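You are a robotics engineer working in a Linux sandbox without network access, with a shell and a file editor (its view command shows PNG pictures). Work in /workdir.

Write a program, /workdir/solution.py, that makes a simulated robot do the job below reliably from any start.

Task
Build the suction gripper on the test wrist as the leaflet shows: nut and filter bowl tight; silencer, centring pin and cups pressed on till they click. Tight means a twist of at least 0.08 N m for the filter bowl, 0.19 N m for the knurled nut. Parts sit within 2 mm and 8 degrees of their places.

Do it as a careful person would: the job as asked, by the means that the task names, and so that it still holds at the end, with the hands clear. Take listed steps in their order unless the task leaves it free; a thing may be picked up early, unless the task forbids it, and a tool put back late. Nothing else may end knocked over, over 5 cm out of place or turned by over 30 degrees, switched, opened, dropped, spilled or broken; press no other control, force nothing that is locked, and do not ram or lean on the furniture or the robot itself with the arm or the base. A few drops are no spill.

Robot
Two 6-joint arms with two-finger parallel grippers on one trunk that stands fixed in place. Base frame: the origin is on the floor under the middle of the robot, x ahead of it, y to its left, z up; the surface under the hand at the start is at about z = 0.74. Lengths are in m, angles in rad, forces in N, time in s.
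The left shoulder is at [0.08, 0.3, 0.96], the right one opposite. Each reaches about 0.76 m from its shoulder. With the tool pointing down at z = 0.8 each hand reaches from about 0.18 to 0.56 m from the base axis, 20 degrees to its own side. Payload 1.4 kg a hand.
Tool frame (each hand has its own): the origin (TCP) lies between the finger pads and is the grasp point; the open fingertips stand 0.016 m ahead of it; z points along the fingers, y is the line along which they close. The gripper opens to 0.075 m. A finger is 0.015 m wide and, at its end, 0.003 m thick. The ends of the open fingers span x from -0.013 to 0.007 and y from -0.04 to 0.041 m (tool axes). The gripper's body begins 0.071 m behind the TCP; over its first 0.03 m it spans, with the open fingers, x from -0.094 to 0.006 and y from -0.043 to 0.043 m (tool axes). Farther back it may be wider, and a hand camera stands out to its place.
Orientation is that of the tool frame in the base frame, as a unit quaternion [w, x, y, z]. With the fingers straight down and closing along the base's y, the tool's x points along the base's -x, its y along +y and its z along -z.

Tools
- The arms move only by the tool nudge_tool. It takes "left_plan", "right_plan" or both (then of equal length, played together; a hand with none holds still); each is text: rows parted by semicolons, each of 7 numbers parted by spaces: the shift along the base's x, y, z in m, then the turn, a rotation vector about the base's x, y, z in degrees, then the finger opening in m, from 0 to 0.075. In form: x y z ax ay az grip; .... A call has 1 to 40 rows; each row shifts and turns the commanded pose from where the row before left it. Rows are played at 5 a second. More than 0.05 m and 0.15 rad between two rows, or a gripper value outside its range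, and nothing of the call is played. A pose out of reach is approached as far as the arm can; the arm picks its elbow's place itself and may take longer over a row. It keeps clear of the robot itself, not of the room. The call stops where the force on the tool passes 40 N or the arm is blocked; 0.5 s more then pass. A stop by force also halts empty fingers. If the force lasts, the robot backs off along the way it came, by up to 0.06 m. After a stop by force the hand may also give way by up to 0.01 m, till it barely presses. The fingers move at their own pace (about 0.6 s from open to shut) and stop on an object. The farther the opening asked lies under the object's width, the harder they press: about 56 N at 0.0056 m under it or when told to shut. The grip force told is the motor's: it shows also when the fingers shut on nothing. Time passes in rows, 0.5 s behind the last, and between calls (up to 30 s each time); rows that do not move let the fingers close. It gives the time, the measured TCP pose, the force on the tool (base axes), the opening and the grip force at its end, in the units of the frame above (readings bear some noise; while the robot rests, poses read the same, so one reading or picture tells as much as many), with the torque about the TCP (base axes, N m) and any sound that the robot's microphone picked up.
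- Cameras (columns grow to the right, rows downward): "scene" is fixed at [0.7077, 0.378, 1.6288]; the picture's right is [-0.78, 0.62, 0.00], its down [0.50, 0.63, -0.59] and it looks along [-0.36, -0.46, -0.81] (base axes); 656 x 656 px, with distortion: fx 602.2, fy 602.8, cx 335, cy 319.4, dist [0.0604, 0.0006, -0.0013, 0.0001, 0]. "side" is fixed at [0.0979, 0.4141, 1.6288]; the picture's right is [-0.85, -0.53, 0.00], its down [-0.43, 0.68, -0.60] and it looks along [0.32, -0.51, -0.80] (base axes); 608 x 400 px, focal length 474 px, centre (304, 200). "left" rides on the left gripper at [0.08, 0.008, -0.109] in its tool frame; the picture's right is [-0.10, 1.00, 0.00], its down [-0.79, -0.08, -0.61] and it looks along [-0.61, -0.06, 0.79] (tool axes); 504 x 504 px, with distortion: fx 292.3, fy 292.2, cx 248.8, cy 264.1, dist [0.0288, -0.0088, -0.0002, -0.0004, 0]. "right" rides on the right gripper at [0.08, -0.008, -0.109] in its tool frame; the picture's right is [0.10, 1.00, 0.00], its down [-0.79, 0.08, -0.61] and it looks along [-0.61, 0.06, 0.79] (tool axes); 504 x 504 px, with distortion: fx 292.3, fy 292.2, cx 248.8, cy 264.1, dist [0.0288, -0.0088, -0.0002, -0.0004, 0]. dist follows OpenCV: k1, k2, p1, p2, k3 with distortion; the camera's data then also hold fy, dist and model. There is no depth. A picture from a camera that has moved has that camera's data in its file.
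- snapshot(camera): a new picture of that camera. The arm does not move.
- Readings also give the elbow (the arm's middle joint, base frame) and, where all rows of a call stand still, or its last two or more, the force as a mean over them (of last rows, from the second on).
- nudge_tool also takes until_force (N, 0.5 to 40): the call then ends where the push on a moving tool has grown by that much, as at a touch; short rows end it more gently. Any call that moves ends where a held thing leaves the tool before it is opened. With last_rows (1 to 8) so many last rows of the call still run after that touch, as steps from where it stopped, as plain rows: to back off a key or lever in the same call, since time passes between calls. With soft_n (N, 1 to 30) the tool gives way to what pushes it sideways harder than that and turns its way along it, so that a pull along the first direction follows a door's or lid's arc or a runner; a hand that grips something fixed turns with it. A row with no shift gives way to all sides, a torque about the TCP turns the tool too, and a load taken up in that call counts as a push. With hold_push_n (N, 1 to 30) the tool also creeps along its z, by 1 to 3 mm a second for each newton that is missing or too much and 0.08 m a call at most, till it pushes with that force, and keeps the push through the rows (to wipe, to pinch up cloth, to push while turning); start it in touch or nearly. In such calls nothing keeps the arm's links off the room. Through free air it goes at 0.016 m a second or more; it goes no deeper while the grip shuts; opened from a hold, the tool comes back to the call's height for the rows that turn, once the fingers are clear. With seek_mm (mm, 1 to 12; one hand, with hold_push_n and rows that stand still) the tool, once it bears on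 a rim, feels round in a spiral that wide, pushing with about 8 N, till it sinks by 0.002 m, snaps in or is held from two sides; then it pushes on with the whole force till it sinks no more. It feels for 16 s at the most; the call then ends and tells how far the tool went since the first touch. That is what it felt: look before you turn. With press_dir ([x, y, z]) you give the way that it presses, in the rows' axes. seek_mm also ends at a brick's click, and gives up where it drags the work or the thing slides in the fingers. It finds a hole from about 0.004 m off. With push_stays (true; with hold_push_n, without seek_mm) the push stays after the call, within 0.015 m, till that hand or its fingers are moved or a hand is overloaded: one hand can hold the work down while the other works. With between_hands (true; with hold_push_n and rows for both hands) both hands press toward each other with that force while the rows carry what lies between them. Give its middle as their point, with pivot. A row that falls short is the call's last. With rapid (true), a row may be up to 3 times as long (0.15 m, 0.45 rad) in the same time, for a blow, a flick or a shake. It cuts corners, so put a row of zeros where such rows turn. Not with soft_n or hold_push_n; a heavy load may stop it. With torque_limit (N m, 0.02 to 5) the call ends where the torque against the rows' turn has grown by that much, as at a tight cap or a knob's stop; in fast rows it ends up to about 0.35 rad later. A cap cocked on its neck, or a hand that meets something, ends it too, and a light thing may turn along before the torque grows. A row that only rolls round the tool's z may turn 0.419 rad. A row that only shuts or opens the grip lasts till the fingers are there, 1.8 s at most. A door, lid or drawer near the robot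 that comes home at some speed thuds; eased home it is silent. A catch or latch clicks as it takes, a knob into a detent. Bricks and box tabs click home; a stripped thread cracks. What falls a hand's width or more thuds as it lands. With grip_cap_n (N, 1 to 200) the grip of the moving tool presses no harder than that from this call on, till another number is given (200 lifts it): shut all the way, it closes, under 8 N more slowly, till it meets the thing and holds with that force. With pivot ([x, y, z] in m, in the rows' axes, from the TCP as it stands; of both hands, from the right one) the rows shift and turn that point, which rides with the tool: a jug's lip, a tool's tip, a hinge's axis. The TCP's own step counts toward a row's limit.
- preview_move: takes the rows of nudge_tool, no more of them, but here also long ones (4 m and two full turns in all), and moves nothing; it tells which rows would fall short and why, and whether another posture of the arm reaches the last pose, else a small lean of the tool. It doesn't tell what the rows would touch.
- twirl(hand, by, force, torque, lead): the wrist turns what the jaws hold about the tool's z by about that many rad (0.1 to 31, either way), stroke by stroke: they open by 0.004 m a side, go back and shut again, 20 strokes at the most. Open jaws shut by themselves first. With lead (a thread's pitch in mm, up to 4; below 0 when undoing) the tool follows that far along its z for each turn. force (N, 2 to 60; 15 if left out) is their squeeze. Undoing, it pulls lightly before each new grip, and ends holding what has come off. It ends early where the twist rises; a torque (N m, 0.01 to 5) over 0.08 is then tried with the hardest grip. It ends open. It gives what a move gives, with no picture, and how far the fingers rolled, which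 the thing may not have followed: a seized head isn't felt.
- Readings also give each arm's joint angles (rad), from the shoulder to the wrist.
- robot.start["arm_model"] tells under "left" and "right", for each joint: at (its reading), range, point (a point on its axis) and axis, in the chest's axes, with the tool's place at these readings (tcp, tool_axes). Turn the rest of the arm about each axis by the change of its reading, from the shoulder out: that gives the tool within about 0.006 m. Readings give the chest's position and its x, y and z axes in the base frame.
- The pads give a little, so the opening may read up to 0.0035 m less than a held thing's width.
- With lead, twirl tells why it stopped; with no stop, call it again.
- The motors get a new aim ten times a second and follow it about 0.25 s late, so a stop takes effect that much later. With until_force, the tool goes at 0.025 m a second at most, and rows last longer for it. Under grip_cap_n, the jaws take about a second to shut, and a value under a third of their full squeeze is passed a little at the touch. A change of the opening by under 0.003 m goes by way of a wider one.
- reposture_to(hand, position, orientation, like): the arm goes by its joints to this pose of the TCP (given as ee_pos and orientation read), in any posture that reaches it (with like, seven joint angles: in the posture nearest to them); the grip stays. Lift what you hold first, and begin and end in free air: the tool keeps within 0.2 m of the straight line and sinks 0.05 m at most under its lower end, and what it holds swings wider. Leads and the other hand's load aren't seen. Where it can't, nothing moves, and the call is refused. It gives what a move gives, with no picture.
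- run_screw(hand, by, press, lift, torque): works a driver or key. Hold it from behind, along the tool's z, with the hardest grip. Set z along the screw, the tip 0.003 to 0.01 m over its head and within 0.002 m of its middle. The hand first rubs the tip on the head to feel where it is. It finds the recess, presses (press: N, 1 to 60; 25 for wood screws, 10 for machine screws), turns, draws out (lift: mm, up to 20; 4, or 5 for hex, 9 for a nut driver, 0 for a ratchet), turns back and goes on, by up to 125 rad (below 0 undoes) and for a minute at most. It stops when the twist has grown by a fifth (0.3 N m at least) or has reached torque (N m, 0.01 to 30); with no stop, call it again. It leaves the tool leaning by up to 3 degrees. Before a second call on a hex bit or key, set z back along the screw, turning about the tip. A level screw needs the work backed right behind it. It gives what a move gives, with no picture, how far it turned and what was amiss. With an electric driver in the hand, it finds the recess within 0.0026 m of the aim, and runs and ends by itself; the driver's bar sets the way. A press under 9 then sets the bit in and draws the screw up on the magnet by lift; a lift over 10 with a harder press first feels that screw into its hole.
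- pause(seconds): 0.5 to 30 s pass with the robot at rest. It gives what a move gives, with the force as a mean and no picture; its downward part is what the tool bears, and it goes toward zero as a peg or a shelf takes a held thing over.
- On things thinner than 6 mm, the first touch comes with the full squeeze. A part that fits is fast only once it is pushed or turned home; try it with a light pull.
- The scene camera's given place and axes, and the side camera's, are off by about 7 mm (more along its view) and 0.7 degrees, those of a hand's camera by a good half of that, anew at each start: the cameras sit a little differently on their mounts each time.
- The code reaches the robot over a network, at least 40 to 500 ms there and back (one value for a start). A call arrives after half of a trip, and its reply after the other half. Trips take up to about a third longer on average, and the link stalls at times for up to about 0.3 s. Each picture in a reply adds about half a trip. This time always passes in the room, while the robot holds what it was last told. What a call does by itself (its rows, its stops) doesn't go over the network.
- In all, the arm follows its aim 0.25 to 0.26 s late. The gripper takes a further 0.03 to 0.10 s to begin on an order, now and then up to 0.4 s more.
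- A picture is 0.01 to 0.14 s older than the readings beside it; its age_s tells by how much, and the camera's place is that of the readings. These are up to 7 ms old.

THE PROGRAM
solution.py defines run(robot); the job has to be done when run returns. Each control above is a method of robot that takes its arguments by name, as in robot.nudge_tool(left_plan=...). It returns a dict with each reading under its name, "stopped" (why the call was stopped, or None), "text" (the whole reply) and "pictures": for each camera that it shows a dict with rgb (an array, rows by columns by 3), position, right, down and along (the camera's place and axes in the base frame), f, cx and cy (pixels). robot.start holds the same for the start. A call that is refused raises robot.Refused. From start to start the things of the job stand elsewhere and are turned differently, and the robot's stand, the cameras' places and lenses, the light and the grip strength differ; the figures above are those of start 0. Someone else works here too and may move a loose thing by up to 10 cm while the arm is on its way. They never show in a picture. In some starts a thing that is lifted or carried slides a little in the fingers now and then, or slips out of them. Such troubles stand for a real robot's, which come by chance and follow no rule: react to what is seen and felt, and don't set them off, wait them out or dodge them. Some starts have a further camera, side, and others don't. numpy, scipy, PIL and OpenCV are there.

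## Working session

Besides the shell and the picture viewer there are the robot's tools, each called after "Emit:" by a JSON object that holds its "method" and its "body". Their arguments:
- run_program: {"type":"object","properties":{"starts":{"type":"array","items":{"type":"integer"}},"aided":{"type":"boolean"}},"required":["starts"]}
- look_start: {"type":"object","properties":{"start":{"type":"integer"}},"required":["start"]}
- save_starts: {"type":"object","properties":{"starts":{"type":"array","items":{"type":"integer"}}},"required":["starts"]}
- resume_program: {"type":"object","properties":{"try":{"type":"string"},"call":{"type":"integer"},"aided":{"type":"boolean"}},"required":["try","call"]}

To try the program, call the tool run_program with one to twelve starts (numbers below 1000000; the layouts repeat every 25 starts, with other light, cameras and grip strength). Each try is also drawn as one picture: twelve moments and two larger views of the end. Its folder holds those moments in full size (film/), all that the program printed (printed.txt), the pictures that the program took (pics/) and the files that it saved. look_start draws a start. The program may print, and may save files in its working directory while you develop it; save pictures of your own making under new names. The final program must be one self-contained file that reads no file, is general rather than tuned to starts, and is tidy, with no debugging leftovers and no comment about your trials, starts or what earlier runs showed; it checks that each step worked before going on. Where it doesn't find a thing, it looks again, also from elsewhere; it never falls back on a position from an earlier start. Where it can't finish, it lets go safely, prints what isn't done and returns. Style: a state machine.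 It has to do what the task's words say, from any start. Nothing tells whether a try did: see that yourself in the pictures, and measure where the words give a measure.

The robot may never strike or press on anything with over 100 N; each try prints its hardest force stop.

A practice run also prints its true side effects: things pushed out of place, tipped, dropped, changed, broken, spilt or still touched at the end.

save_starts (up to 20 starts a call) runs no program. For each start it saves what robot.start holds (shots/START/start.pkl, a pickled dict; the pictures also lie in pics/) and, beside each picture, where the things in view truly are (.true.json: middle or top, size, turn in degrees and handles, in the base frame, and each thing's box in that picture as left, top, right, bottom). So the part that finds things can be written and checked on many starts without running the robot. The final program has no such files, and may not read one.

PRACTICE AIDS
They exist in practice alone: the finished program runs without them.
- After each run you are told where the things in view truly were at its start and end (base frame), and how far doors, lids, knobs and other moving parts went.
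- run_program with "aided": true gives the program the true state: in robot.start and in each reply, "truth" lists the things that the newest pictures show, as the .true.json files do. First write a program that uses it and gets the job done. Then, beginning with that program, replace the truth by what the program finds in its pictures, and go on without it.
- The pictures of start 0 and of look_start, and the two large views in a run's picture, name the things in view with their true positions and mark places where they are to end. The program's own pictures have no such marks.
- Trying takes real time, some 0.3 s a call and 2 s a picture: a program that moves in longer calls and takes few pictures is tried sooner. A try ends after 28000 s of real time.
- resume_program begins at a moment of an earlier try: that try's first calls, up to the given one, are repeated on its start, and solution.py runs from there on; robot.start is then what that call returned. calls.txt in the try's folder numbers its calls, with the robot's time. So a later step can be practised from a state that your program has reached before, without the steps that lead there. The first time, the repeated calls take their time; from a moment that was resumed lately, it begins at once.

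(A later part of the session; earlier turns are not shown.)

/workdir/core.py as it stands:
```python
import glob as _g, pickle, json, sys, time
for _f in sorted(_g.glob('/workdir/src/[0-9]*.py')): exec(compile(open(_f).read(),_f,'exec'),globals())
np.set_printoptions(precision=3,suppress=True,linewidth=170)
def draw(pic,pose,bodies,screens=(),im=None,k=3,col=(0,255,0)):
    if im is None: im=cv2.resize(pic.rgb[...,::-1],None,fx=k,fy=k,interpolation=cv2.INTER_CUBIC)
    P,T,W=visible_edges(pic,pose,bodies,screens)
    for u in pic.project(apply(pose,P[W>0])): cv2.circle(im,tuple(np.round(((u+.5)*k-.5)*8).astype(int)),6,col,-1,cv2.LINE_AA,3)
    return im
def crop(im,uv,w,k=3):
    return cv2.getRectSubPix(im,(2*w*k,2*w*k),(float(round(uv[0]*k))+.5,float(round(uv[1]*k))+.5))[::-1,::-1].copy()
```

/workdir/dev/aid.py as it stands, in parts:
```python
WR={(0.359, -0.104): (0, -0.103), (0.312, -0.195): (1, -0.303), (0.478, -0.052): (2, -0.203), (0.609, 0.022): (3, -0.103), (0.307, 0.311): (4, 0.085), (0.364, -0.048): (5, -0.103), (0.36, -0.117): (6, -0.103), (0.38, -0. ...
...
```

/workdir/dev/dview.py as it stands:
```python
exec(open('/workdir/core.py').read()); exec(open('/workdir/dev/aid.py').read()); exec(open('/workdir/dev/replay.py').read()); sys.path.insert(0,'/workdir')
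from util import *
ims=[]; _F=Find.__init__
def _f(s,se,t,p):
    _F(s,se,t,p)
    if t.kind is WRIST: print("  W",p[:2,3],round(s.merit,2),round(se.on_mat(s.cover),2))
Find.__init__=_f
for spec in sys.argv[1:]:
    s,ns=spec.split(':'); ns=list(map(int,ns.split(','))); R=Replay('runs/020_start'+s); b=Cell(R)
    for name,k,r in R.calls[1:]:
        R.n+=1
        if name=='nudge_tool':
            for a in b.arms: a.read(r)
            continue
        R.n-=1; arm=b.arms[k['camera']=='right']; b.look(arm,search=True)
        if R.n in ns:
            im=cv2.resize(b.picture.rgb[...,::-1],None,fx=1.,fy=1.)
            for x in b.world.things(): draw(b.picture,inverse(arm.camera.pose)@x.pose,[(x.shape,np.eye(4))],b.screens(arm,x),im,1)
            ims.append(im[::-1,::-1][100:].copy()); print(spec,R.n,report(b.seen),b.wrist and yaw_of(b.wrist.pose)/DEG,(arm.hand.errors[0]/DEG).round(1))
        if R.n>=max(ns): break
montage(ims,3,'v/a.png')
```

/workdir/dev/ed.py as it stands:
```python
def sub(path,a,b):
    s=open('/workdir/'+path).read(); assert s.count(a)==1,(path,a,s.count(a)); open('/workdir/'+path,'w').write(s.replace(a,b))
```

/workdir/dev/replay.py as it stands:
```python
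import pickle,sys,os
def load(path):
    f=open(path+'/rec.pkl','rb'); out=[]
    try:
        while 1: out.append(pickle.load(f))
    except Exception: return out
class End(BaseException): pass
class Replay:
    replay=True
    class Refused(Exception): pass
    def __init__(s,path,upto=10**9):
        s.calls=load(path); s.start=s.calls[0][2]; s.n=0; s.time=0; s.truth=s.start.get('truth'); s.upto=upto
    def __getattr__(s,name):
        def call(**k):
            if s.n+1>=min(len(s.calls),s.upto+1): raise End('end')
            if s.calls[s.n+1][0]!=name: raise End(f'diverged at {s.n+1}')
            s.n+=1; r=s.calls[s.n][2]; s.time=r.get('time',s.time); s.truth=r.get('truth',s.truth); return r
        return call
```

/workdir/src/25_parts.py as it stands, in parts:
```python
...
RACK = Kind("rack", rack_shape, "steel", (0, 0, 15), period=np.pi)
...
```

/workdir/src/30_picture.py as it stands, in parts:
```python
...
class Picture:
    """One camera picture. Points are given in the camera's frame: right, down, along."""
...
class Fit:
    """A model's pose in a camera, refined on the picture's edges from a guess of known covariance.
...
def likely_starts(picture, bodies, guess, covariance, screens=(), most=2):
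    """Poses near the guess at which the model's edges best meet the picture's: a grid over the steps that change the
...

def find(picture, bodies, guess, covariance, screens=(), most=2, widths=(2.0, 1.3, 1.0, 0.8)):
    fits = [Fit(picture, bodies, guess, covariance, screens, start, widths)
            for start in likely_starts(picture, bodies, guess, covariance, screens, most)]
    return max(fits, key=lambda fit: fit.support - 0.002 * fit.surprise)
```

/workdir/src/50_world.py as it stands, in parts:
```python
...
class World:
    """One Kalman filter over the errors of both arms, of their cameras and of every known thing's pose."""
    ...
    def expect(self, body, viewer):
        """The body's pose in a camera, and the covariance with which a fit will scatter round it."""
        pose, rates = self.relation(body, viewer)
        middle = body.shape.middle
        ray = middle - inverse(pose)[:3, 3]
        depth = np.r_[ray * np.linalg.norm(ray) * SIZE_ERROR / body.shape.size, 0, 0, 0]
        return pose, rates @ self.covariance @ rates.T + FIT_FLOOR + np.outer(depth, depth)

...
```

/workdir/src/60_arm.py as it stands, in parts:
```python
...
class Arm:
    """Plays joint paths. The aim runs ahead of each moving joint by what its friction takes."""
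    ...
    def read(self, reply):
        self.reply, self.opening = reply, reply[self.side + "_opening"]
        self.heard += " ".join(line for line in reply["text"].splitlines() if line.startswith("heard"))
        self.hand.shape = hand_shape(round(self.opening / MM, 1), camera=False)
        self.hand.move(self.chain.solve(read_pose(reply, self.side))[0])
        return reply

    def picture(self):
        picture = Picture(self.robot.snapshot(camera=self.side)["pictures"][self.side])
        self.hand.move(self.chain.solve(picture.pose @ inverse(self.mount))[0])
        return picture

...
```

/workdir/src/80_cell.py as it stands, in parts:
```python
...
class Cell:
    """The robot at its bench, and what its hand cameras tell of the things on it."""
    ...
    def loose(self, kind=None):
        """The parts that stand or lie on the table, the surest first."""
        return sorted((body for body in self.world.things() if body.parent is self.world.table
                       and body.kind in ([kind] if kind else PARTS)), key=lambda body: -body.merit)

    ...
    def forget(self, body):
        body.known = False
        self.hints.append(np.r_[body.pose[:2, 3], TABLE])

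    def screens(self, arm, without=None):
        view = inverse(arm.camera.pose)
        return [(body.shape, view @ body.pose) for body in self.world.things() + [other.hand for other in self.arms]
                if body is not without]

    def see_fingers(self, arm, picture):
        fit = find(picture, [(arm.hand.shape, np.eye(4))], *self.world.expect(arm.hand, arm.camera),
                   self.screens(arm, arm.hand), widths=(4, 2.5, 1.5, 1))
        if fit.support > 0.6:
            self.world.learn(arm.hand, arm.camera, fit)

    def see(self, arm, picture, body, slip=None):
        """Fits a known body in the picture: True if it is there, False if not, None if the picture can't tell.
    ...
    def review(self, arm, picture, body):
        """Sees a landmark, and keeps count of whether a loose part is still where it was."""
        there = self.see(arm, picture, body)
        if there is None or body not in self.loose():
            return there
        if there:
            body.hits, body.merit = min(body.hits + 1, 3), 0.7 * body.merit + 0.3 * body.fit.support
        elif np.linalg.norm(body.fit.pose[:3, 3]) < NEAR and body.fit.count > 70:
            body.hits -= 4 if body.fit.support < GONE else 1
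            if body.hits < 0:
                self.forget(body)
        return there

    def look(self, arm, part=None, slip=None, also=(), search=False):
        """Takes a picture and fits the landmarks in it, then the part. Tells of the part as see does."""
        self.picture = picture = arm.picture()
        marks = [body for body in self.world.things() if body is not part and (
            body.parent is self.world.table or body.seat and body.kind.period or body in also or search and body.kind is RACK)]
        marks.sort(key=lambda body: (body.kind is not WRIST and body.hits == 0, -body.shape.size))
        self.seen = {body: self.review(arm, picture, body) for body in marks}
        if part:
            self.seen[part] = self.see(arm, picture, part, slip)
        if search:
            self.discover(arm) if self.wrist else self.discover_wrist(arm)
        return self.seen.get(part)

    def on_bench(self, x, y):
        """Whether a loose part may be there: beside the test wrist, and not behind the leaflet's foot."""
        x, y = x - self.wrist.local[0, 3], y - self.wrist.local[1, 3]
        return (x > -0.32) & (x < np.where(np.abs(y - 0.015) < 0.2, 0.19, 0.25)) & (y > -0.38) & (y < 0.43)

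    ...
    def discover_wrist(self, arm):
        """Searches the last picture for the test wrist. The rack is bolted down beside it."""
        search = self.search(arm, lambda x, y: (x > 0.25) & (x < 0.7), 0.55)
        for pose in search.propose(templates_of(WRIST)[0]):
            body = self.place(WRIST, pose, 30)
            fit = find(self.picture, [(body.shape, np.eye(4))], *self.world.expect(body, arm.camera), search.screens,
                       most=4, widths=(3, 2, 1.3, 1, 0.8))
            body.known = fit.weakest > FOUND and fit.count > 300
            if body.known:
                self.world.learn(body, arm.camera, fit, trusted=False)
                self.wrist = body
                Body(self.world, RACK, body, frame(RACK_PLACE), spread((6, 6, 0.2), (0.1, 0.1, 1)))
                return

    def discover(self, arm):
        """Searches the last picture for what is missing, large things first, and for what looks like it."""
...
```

```bash
cd /workdir; cat src/00_head.py; grep -n "^def \|^class \|^[A-Z_, ]* = " src/10_frames.py src/20_shape.py src/40_kinematics.py; grep -n "    def " src/20_shape.py src/40_kinematics.py
```

```text
import functools
import itertools

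import cv2
import numpy as np
from scipy.linalg import block_diag
from scipy.spatial import ConvexHull
from scipy.spatial.transform import Rotation

PIXEL_ORIGIN = 0.5
FAINT_EDGE = 0.05
EDGE_NOISE = 1.0
src/10_frames.py:3:MM = 0.001
src/10_frames.py:4:DEG = np.pi / 180
src/10_frames.py:5:UP = np.array([0.0, 0.0, 1.0])
src/10_frames.py:6:TABLE = 0.74
src/10_frames.py:9:class Trouble(Exception):
src/10_frames.py:13:def unit(v):
src/10_frames.py:17:def wrap(angle, period=2 * np.pi):
src/10_frames.py:21:def rotation(vector):
src/10_frames.py:25:def rotation_vector(matrix):
src/10_frames.py:29:def frame(position=(0, 0, 0), axes=None, yaw=0.0):
src/10_frames.py:36:def inverse(pose):
src/10_frames.py:40:def apply(pose, points):
src/10_frames.py:44:def shifted(pose, shift):
src/10_frames.py:48:def nudged(pose, step):
src/10_frames.py:53:def step_between(pose, other):
src/10_frames.py:58:def skew(v):
src/10_frames.py:62:def adjoint(pose):
src/10_frames.py:68:def yaw_of(pose):
src/10_frames.py:72:def lean_of(pose):
src/10_frames.py:76:def spread(shift, turn):
src/10_frames.py:81:def in_own_axes(pose, covariance):
src/10_frames.py:87:def about(point, covariance):
src/20_shape.py:3:FACES = 20
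src/20_shape.py:6:def circle(radius, at=(0, 0), count=None, start=0.0, sweep=2 * np.pi):
src/20_shape.py:12:def rounded_box(half_x, half_y, radius):
src/20_shape.py:20:def at_height(points, z):
src/20_shape.py:24:class Shape:
src/40_kinematics.py:3:REAL_JOINTS = [0, 1, 3, 4, 5, 6]
src/40_kinematics.py:4:MIDDLE = np.array([0, 0, 0, 0, np.pi / 2, 0])
src/40_kinematics.py:5:TOOL_DOWN = np.array([0, 0.46, 1.64, 1.04, np.pi / 2, 0])
src/40_kinematics.py:6:JOINT_ROOM = 0.07
src/40_kinematics.py:7:HAND_BALLS = np.array([(77, 0, -127, 30), (-40, 0, -40, 80)]) * MM
src/40_kinematics.py:8:TRUNK_CORNER, POST_RADIUS = np.array([0.104, 0.125, -0.104]), 0.064
src/40_kinematics.py:11:def turn_about(axis, angles):
src/40_kinematics.py:22:class Chain:
src/20_shape.py:27:    def __init__(self):
src/20_shape.py:30:    def edge(self, points, tangents, weight=1.0):
src/20_shape.py:34:    def line(self, a, b, weight=1.0, pitch=2.0):
src/20_shape.py:40:    def ring(self, radius, z, at=(0, 0), weight=1.0):
src/20_shape.py:44:    def outline(self, polygon, z, weight=1.0):
src/20_shape.py:49:    def lump(self, points):
src/20_shape.py:56:    def prism(self, polygon, low, high):
src/20_shape.py:59:    def turned(self, profile, at=(0, 0), weight=1.0):
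src/20_shape.py:73:    def done(self):
src/20_shape.py:86:    def outline_from(self, eye):
src/20_shape.py:100:    def hides(self, eye, points, margin):
src/20_shape.py:115:    def distance(self, points):
src/40_kinematics.py:25:    def __init__(self, start, side):
src/40_kinematics.py:43:    def forward(self, joints):
src/40_kinematics.py:58:    def pose(self, joints):
src/40_kinematics.py:61:    def rates(self, joints, point=None):
src/40_kinematics.py:66:    def trunk_gap(self, joints):
src/40_kinematics.py:76:    def room(self, joints):
src/40_kinematics.py:81:    def solve(self, pose, offsets=0.0):
```

```bash
cd /workdir && export OMP_NUM_THREADS=1 OPENBLAS_NUM_THREADS=1 && python dev/dview.py 20:3,5,6,8,10,12,14,16,18 2>&1 | cut -c1-330
```

```text
20:3,5,6,8,10,12,14,16,18 3  -88.74161495344032 [-0.   0.4  0.1 -0.1  0.1  0.5]
20:3,5,6,8,10,12,14,16,18 6 wris:+0.36/795/4 rack:-0.22/173/14 -87.80974251458677 [-0.2  0.2 -0.1 -2.4 -0.5  0.7]
```

```bash
cd /workdir && export OMP_NUM_THREADS=1 OPENBLAS_NUM_THREADS=1 && python - <<'E'
exec(open('dev/replay.py').read())
R=Replay('runs/020_start20'); print([(i,c[1].get('camera')) for i,c in enumerate(R.calls) if c[0]=='snapshot'])
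E
python dev/dview.py 20:3,6,7,10,12,14,16,18,20,22,24 2>&1 | cut -c1-330
```

```text
[(3, 'right'), (6, 'left'), (7, 'left'), (9, 'left'), (11, 'left'), (13, 'left'), (15, 'left'), (17, 'left'), (19, 'left'), (22, 'right'), (24, 'right'), (26, 'right'), (28, 'right'), (30, 'right'), (32, 'right')]
20:3,6,7,10,12,14,16,18,20,22,24 3  -88.74161495344032 [-0.   0.4  0.1 -0.1  0.1  0.5]
20:3,6,7,10,12,14,16,18,20,22,24 6 wris:+0.36/795/4 rack:-0.22/173/14 -87.80974251458677 [-0.2  0.2 -0.1 -2.4 -0.5  0.7]
20:3,6,7,10,12,14,16,18,20,22,24 7 wris:+0.37/795/0 rack:-0.20/173/8 stem:+0.48/135/0 cart:+0.64/99/0 -87.88125691473977 [-0.2  0.1 -0.2 -2.3 -0.6  0.6]
20:3,6,7,10,12,14,16,18,20,22,24 22 wris:-0.18/559/13 -84.80493587933688 [ 0.5  0.4  0.2 -0.2  0.8  4.6]
20:3,6,7,10,12,14,16,18,20,22,24 24 wris:+0.55/560/19 mani:-0.12/343/0 stem:-0.17/152/3 nut:-0.12/152/0 cart:-0.17/99/2 rack:+0.64/107/0 -85.414237282926 [-0.6  0.6  0.5  2.  -0.7  4.2]
```

```bash
cd /workdir && export OMP_NUM_THREADS=1 OPENBLAS_NUM_THREADS=1 && python dev/dview.py 20:3,6,9,11,13,15,17,19,22 2>&1 | cut -c20-330
```

```text
7,19,22 3  -88.74161495344032 [-0.   0.4  0.1 -0.1  0.1  0.5]
7,19,22 6 wris:+0.36/795/4 rack:-0.22/173/14 -87.80974251458677 [-0.2  0.2 -0.1 -2.4 -0.5  0.7]
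7,19,22 9  -87.88125691473977 [-0.2  0.1 -0.2 -2.3 -0.6  0.6]
7,19,22 11 wris:-0.23/182/17 mani:-0.13/147/0 stem:-0.23/355/9 body:-0.19/148/8 -87.88125691473977 [-0.2  0.1 -0.2 -2.3 -0.6  0.6]
7,19,22 13 wris:-0.15/651/11 rack:-0.34/41/0 body:-0.32/420/13 mani:-0.22/87/4 stem:-0.16/152/5 stem:-0.16/149/1 -87.88125691473977 [-0.2  0.1 -0.2 -2.3 -0.6  0.6]
7,19,22 15 wris:-0.24/306/11 cart:+0.43/99/11 elem:-0.23/305/5 mani:+0.54/356/15 stem:+0.47/151/0 stem:+0.39/150/7 cup:-0.16/99/4 -85.96090187538734 [ 0.1 -0.  -0.3 -2.  -0.4  3.1]
7,19,22 17 wris:-0.29/644/12 mani:+0.56/357/29 stem:+0.37/145/7 stem:+0.45/136/1 cart:+0.63/100/6 rack:-0.20/173/4 -85.03497924158555 [ 0.6  0.3 -0.2 -3.2  0.1  4.4]
7,19,22 19 wris:-0.32/372/11 mani:+0.56/112/10 stem:-0.34/85/9 -84.80493587933688 [ 0.9  0.3 -0.3 -3.2  0.4  4.8]
7,19,22 22 wris:-0.18/559/13 -84.80493587933688 [ 0.5  0.4  0.2 -0.2  0.8  4.6]
```

View /workdir/v/a.png

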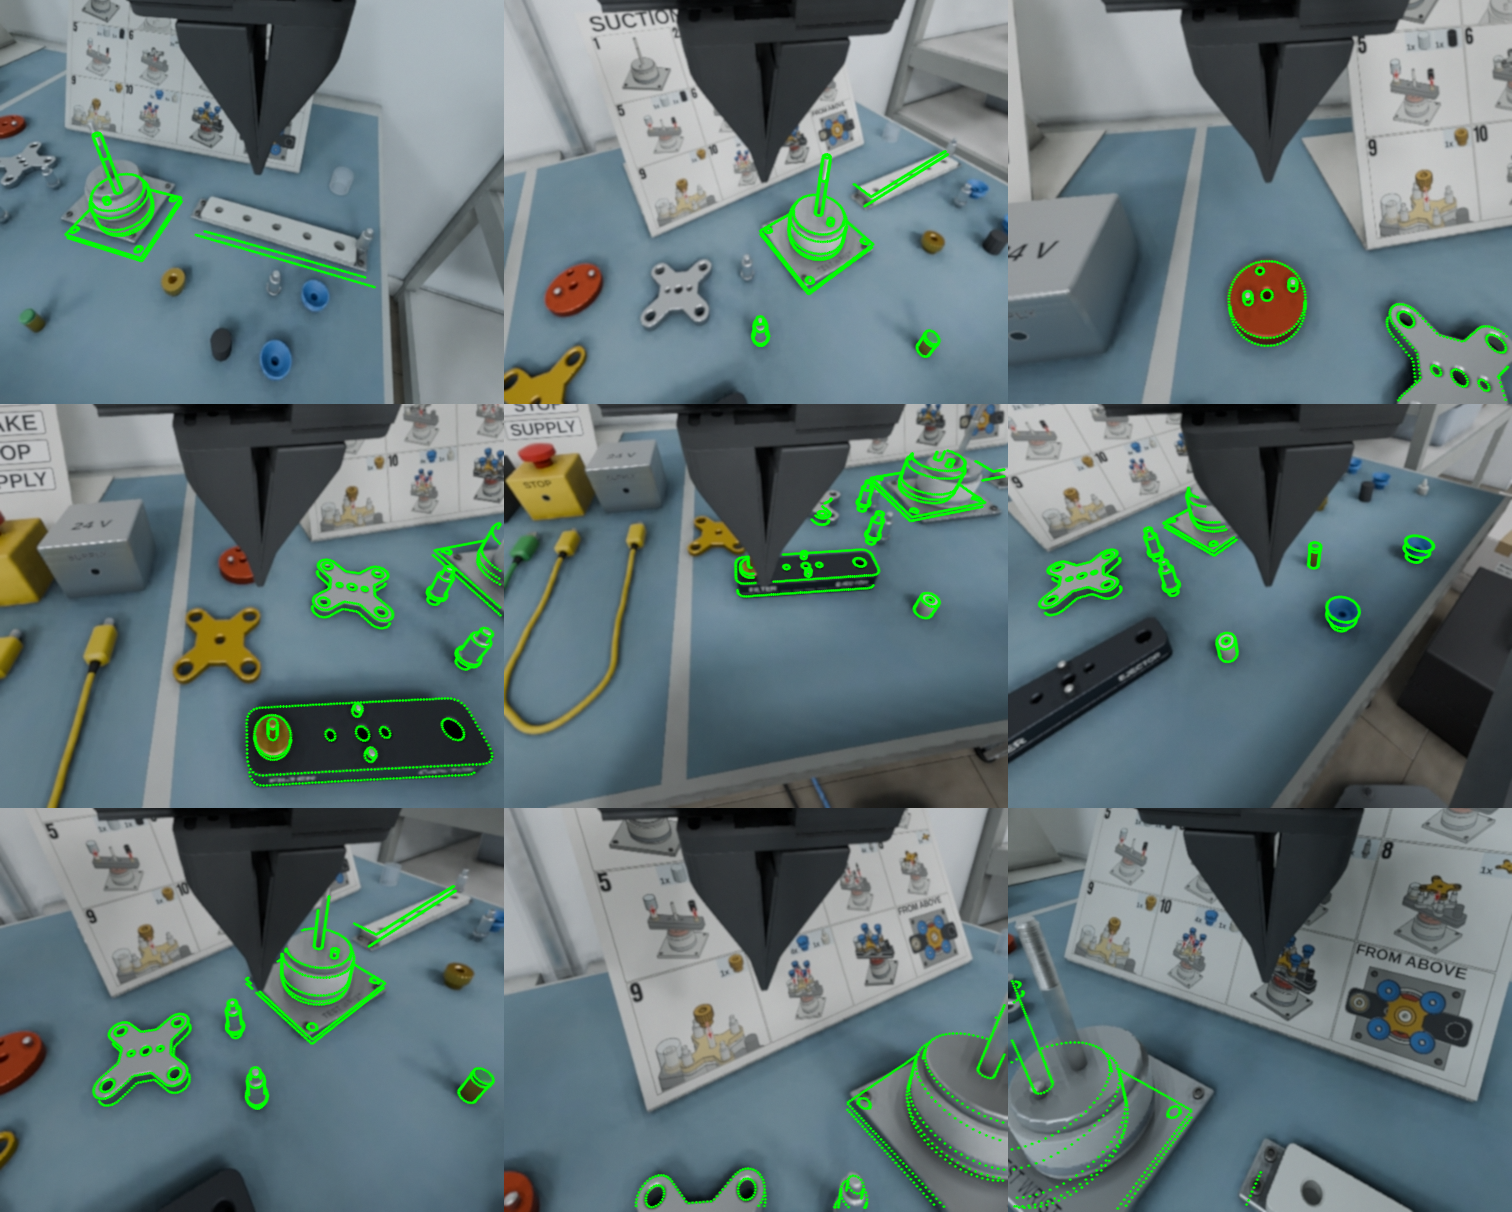

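```bash
cd /workdir && export OMP_NUM_THREADS=1 OPENBLAS_NUM_THREADS=1 && cat > dev/t1.py <<'E'
exec(open('/workdir/core.py').read()); exec(open('/workdir/dev/aid.py').read()); exec(open('/workdir/dev/replay.py').read())
for s in sys.argv[1:]:
    R=Replay('runs/020_start'+s); b=Cell(R); done=0
    for name,k,r in R.calls[1:]:
        R.n+=1
        if name=='nudge_tool':
            for a in b.arms: a.read(r)
            continue
        R.n-=1; arm=b.arms[k['camera']=='right']
        if b.wrist:
            pic=arm.picture(); g,c=b.world.expect(b.wrist,arm.camera); out=[]
            for most,widths in ((2,(2,1.3,1,.8)),(6,(2,1.3,1,.8)),(2,(4,3,2,1.3,1,.8)),(6,(4,3,2,1.3,1,.8)),(3,(3,3,2,2,1.3,1,.8))):
                t=time.time(); f=find(pic,[(b.wrist.shape,np.eye(4))],g,c,b.screens(arm,b.wrist),most,widths); out.append('%.2f/%.2f/%d/%d(%.1fs)'%(f.support,f.weakest,f.count,f.surprise,time.time()-t))
            print(s,R.n,arm.side,*out); break
        b.look(arm,search=True)
E
python dev/t1.py 20 1 7 9 19 2 14 6 10 11 18 24
```

```text
20 6 left 0.36/0.32/795/4(0.2s) 0.36/0.32/795/4(0.6s) 0.49/0.45/797/8(0.3s) 0.49/0.45/797/8(0.9s) 0.48/0.45/797/8(0.5s)
1 6 left 0.60/0.56/810/0(0.3s) 0.60/0.56/810/0(0.6s) 0.60/0.56/810/0(0.4s) 0.60/0.56/810/0(1.0s) 0.60/0.56/810/0(0.5s)
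7 6 left 0.64/0.60/798/2(0.3s) 0.64/0.60/798/2(0.5s) 0.64/0.60/798/2(0.3s) 0.64/0.60/798/2(0.8s) 0.64/0.60/798/2(0.4s)
9 6 left 0.48/0.43/395/9(0.2s) 0.48/0.43/395/9(0.4s) 0.48/0.43/395/9(0.2s) 0.48/0.43/395/9(0.6s) 0.48/0.43/395/9(0.4s)
19 6 left 0.51/0.49/812/2(0.3s) 0.51/0.49/812/2(0.5s) 0.51/0.49/812/2(0.3s) 0.51/0.49/812/2(0.7s) 0.51/0.49/813/2(0.5s)
2 6 left 0.64/0.61/807/1(0.3s) 0.64/0.61/807/1(0.5s) 0.64/0.61/807/1(0.3s) 0.64/0.61/807/1(0.9s) 0.64/0.61/807/1(0.5s)
14 6 left 0.56/0.52/798/2(0.2s) 0.56/0.52/798/2(0.6s) 0.56/0.52/798/2(0.3s) 0.56/0.52/798/2(1.1s) 0.56/0.52/798/2(0.6s)
6 6 left 0.65/0.61/801/3(0.2s) 0.65/0.61/801/3(0.5s) 0.65/0.61/801/3(0.3s) 0.65/0.61/801/3(0.9s) 0.65/0.61/801/3(0.5s)
10 6 left 0.55/0.53/812/0(0.3s) 0.55/0.53/812/0(0.6s) 0.55/0.53/812/0(0.3s) 0.55/0.53/812/0(0.9s) 0.55/0.53/812/0(0.5s)
11 6 left 0.51/0.50/798/2(0.2s) 0.51/0.50/798/2(0.5s) 0.51/0.50/798/2(0.3s) 0.51/0.50/798/2(0.9s) 0.51/0.49/798/2(0.5s)
18 6 left 0.56/0.54/802/2(0.3s) 0.56/0.54/802/2(0.6s) 0.56/0.54/802/2(0.3s) 0.56/0.54/802/2(0.8s) 0.56/0.54/802/2(0.5s)
24 6 left 0.59/0.57/810/1(0.2s) 0.59/0.57/810/1(0.5s) 0.59/0.57/810/1(0.3s) 0.59/0.57/810/1(0.8s) 0.59/0.57/810/1(0.5s)
```

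```bash
cd /workdir && ls runs | tr '\n' ' '; for r in runs/018_start*; do echo $r; grep -E "turned" $r/log.txt | cut -c1-150 | tail -14; done; cat dev/plan_all.py; cat dev/mock.py | head -50
```

```text
002_start1 004_start0 005_start1 006_start0 006_start3 007_start0 008_start0 008_start1 009_start12 009_start13 009_start23 010_start0 010_start12 010_start13 011_start0 011_start13 012_start22 012_start4 012_start7 013_start21 013_start5 013_start8 014_start0 015_start0 016_start15 016_start16 016_start17 016_start21 016_start5 017_start21 018_start21 019_start16 020_start1 020_start10 020_start11 020_start14 020_start18 020_start19 020_start2 020_start20 020_start24 020_start6 020_start7 020_start9 runs/018_start21
208 458.2 * filter bowl turned left 0.8 angle 216 [0.02, 0.0, 0.61] [  4. -36.  25.  11.  15. -60.] 
217 478.9 * filter bowl turned left 0.8 angle 2 [0.02, -0.14, 0.06] [0. 0. 0. 0. 0. 0.] 
226 496.9 * filter bowl turned left 0.5 angle 95 [0.08, -0.05, 0.19] [ 14.  40. -21.  16.  -7. -36.] 
227 499.5 * filter bowl turned left 0.5 angle 98 [-0.02, -0.02, 0.17] [ 18.  44. -28.  24.  -4. -25.] 
228 502.6 * filter bowl turned left 0.5 angle 104 [0.03, 0.0, -0.05] [0. 0. 0. 0. 0. 0.] 
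229 506.1 * filter bowl turned left 0.4 angle 117 [0.04, -0.04, 0.04] [  9.  -9.  10.  58. -23.  -7.] 
238 521.3 * filter bowl turned left 0.4 angle 97 [0.06, 0.01, 0.17] [  9.  23.  -7. -14. -13. -18.] 
239 523.4 * filter bowl turned left 0.4 angle 98 [-0.04, 0.19, 0.48] [ 11. -15.   1.   2. -14. -62.] 
240 525.9 * filter bowl turned left 0.4 angle 101 [0.08, -0.11, 0.75] [ 13.  17.   4. -18. -14. -84.] 
241 529.1 * filter bowl turned left 0.4 angle 108 [0.02, 0.11, 0.86] [ 15. -24.  15.  -4.  -8. -93.] 
249 541.9 * filter bowl turned left 0.3 angle 95 [0.09, 0.0, 0.39] [  8.  25. -15. -14. -11. -48.] 
250 544.0 * filter bowl turned left 0.3 angle 96 [0.12, 0.08, 0.57] [  9. -23. -45. -13. -13. -69.] 
251 546.4 * filter bowl turned left 0.3 angle 98 [0.03, -0.02, 0.8] [ 13.  25. -13. -13. -12. -94.] 
252 549.7 * filter bowl turned left 0.3 angle 106 [0.05, 0.05, 0.77] [ 14. -23.  12.  -6.  -6. -87.] 
import sys; sys.path.insert(0,'/workdir/dev')
from bench import *
def one(n):
    start=pickle.load(open(f'/workdir/shots/{n}/start.pkl','rb')); start['truth']=mock.truth(n); rb=Feed(start); cell=Cell(rb); aided_world(cell,layout(rb)[1]); w=cell.world; s='%2d %.2f'%(n,cell.wrist.pose[1,3]); t=time.time()
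    tilt=lambda m:'%s%d'%(m.arm.side[0],round(np.degrees(np.arccos(-m.grasp[2,2]))))
    for seat in leaflet():
        P=[b for b in w.things() if b.kind is seat.kind and not b.seat]
        part=P[0] if P else Body(w,seat.kind,w.table,frame(),spread(1,1)); goals=alike(seat.kind,cell.wrist.pose@seat.local); rise=seat.gates[0]-seat.height+.015; m=Move(goal=goals[0])
        if P:
            s+=' '+seat.kind.name.split()[-1][:3]+':'
            for k in range(3):
                ob=Obstacles(w,cell.wrist,[part]); m=best_move(cell.arms,ob,seat.kind,part.pose,goals,rise)
                r=best_relay(cell.arms,ob,seat.kind,part.pose,goals,rise,m.cost) if m.cost>2 else Move()
                if r.arm: s+=tilt(r)+'>'; part.local=inverse(w.table.pose)@r.goal
                else: break
            s+=tilt(m)+('!%.0f'%m.cost if m.cost>2.5 else '') if m.arm else 'NONE'
        part.put(cell.wrist,inverse(cell.wrist.pose)@(m.goal if m.goal is not None else goals[0]),spread(1,1)); part.seat=seat; seat.part=part
    return s+' %ds'%(time.time()-t)
import multiprocessing as mp
for s in mp.Pool(2).imap(one,[int(a) for a in sys.argv[1:]] or range(25)): print(s,flush=True)
"""Kinematic stand-in for smoke tests: no contacts, pictures are flat."""
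import pickle,sys,os,glob,json,numpy as np
sys.path.insert(0,'/workdir')
import solution as S
from scipy.spatial.transform import Rotation
def truth(s):
    T={}
    for f in glob.glob(f'/workdir/shots/{s}/pics/*.true.json'):
        for t in json.load(open(f))['things']: T[(t['name'],tuple(t['centre']))]=t
    return list(T.values())
class Mock:
    class Refused(Exception): pass
    def __init__(s,n):
        s.start=pickle.load(open(f'/workdir/shots/{n}/start.pkl','rb')); s.start['truth']=truth(n); s.t=0; s.w=0
        H=('left','right'); s.C={h:S.Chain(s.start,h) for h in H}; s.cmd={h:S.read_pose(s.start,h) for h in H}
        s.q={h:s.C[h].solve(s.cmd[h])[0] for h in H}; s.g={h:.075 for h in H}
        s.m={h:S.inverse(s.cmd[h])@S.Picture(s.start['pictures'][h]).pose for h in H}
    def reply(s):
        r=dict(stopped=None,text='',time=round(s.t,1))
        for h in s.C:
            T=s.C[h].pose(s.q[h]); x,y,z,w=Rotation.from_matrix(T[:3,:3]).as_quat()
            r.update({h+'_ee_pos':T[:3,3].round(4).tolist(),h+'_orientation':[w,x,y,z],h+'_force':[0,0,0],h+'_mean force':[0,0,0],h+'_wrist_torque':[0,0,0],h+'_opening':s.g[h],h+'_finger_force':0})
        return r
    def nudge_tool(s,left_plan=None,right_plan=None,rapid=False,**k):
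        for h,p in (('left',left_plan),('right',right_plan)):
            if not p: continue
            R=np.array([[float(v) for v in r.split()] for r in p.split(';')]); assert 1<=len(R)<=40; k3=3 if rapid else 1
            for r in R:
                assert np.linalg.norm(r[:3])<=.05*k3 and np.radians(np.linalg.norm(r[3:6]))<=.15*k3 and 0<=r[6]<=.075,r
                s.cmd[h]=S.frame(s.cmd[h][:3,3]+r[:3],S.rotation(np.radians(r[3:6]))@s.cmd[h][:3,:3]); a,room=s.C[h].solve(s.cmd[h])
                if room<-0.1: print('out of reach',room)
                s.q[h]=np.clip(s.q[h],a-S.Friction().lead(1),a-S.Friction().lead(-1)); s.g[h]=r[6] or s.w; s.t+=.2
        s.t+=.7; return s.reply()
    def pause(s,seconds): s.t+=seconds; return s.reply()
    def snapshot(s,camera):
        d=dict(s.start['pictures'][camera]); 
        if camera in s.C:
            T=s.C[camera].pose(s.q[camera])@s.m[camera]; d.update(position=T[:3,3],right=T[:3,0],down=T[:3,1],along=T[:3,2],rgb=d['rgb']*0+120)
        return dict(pictures={camera:d})
    def __getattr__(s,n): return lambda **k:s.reply()
if __name__=='__main__':
    _see=S.Cell.see
    def see(self,arm,pic,body,slip=None):
        body.fit=type('F',(),dict(support=.6,count=100,surprise=1))(); return True
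    S.Cell.see=see; S.overlay=lambda *a:None; S.checkpoint=lambda b:None
    _grip=S.Bench.grip
    def grip(self,arm,part): arm.robot._r.w=part.kind.width-.001; _grip(self,arm,part)
    S.Bench.grip=grip
    os.makedirs('/tmp/mock',exist_ok=True); os.chdir('/tmp/mock')
    for n in sys.argv[1:]: S.run(Mock(int(n)))
```

```bash
cd /workdir && cat dev/ed.py && python - <<'E'
import sys; sys.path.insert(0,'dev')
from ed import sub
sub('src/30_picture.py','''def find(picture, bodies, guess, covariance, screens=(), most=2, widths=(2.0, 1.3, 1.0, 0.8)):
    fits = [Fit(picture, bodies, guess, covariance, screens, start, widths)
            for start in likely_starts(picture, bodies, guess, covariance, screens, most)]
    return max(fits, key=lambda fit: fit.support - 0.002 * fit.surprise)
''','''def find(picture, bodies, guess, covariance, screens=(), most=2):
    """The best fit near the guess. If the nearest edges give a poor one, farther ones are tried."""
    starts, fits = likely_starts(picture, bodies, guess, covariance, screens, most), []
    for widths in ((2, 1.3, 1, 0.8), (4, 3, 2, 1.3, 1, 0.8)):
        fits += [Fit(picture, bodies, guess, covariance, screens, start, widths) for start in starts]
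        best = max(fits, key=lambda fit: fit.support - 0.002 * fit.surprise)
        if best.support > 0.5:
            break
    return best
''')
sub('src/80_cell.py','''                   self.screens(arm, arm.hand), widths=(4, 2.5, 1.5, 1))
        if fit.support > 0.6:''','''                  self.screens(arm, arm.hand), widths=(4, 2.5, 1.5, 1))
        if fit.support > 0.6:''')
sub('src/80_cell.py','fit = find(picture, [(arm.hand.shape','fit = Fit(picture, [(arm.hand.shape')
sub('src/80_cell.py','''search.screens,
                       most=4, widths=(3, 2, 1.3, 1, 0.8))''','''search.screens, 4)''')
sub('src/80_cell.py','np.abs(y - 0.015) < 0.2, 0.19, 0.25','np.abs(y - 0.025) < 0.21, 0.175, 0.25')
sub('src/80_cell.py','''        self.seen = {body: self.review(arm, picture, body) for body in marks}
        if part:
            self.seen[part] = self.see(arm, picture, part, slip)
        if search:
            self.discover(arm) if self.wrist else self.discover_wrist(arm)
        return self.seen.get(part)
''','''        for body in marks:
            self.review(arm, picture, body)
        there = part and self.see(arm, picture, part, slip)
        if search:
            self.discover(arm) if self.wrist else self.discover_wrist(arm)
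        return there
''')
sub('src/80_cell.py','''        if there is None or body not in self.loose():
            return there
''','''        if there is None or body not in self.loose():
            return
''')
sub('src/80_cell.py','''                self.forget(body)
        return there
''','''                self.forget(body)
''')
sub('src/80_cell.py',' or body in also or search and body.kind is RACK)]',' or body in also or search and body.kind is RACK)]')
E
export OMP_NUM_THREADS=1 OPENBLAS_NUM_THREADS=1; python - <<'E'
exec(open('/workdir/core.py').read()); exec(open('/workdir/dev/aid.py').read())
import json,glob,pickle
# where do parts stand relative to the wrist; finger fits with Fit instead of find
WP={9:(.441,-.351),14:(.493,-.053),18:(.493,.047),24:(.493,-.303)}
W={n:WP.get(n,(.493,y)) for n,y in WR.values()}
P=[]
for n in range(25):
    T={}
    for f in glob.glob(f'shots/{n}/pics/*.true.json'):
        for t in json.load(open(f))['things']: T[t['name'],tuple(t['centre'])]=t
    P+=[(t['centre'][0]-W[n][0],t['centre'][1]-W[n][1],n,t['name']) for t in T.values()]
print([(round(x,3),round(y,3),n,k[:6]) for x,y,n,k in P if x>.14])
out=[]
for n in range(12):
    st=pickle.load(open(f'shots/{n}/start.pkl','rb')); c=Cell.__new__(Cell); c.world=World(); rb=type('R',(),dict(start=st))
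    c.arms=[Arm(rb,c.world,s) for s in ('left','right')]
    for arm in c.arms:
        pic=Picture(st['pictures'][arm.side]); a=(pic,[(arm.hand.shape,np.eye(4))],*c.world.expect(arm.hand,arm.camera),c.screens(arm,arm.hand))
        out.append('%.2f/%.2f'%(Fit(*a,widths=(4,2.5,1.5,1)).support,find(*a).support))
print(*out)
E
```

```text
def sub(path,a,b):
    s=open('/workdir/'+path).read(); assert s.count(a)==1,(path,a,s.count(a)); open('/workdir/'+path,'w').write(s.replace(a,b))
[(0.214, -0.32, 3, 'suctio'), (0.167, -0.298, 6, 'cup st'), (0.152, -0.05, 7, 'cup st'), (0.142, -0.157, 11, 'filter'), (0.186, -0.31, 13, 'centri'), (0.163, -0.278, 17, 'centri'), (0.191, 0.261, 23, 'keeper')]
0.79/0.74 0.90/0.87 0.82/0.78 0.79/0.75 0.86/0.83 0.87/0.83 0.66/0.60 0.87/0.84 0.81/0.76 0.88/0.85 0.43/0.75 0.86/0.82 0.48/0.76 0.42/0.86 0.44/0.82 0.87/0.83 0.85/0.83 0.92/0.89 0.48/0.64 0.89/0.85 0.79/0.75 0.31/0.75 0.83/0.79 0.88/0.85
```

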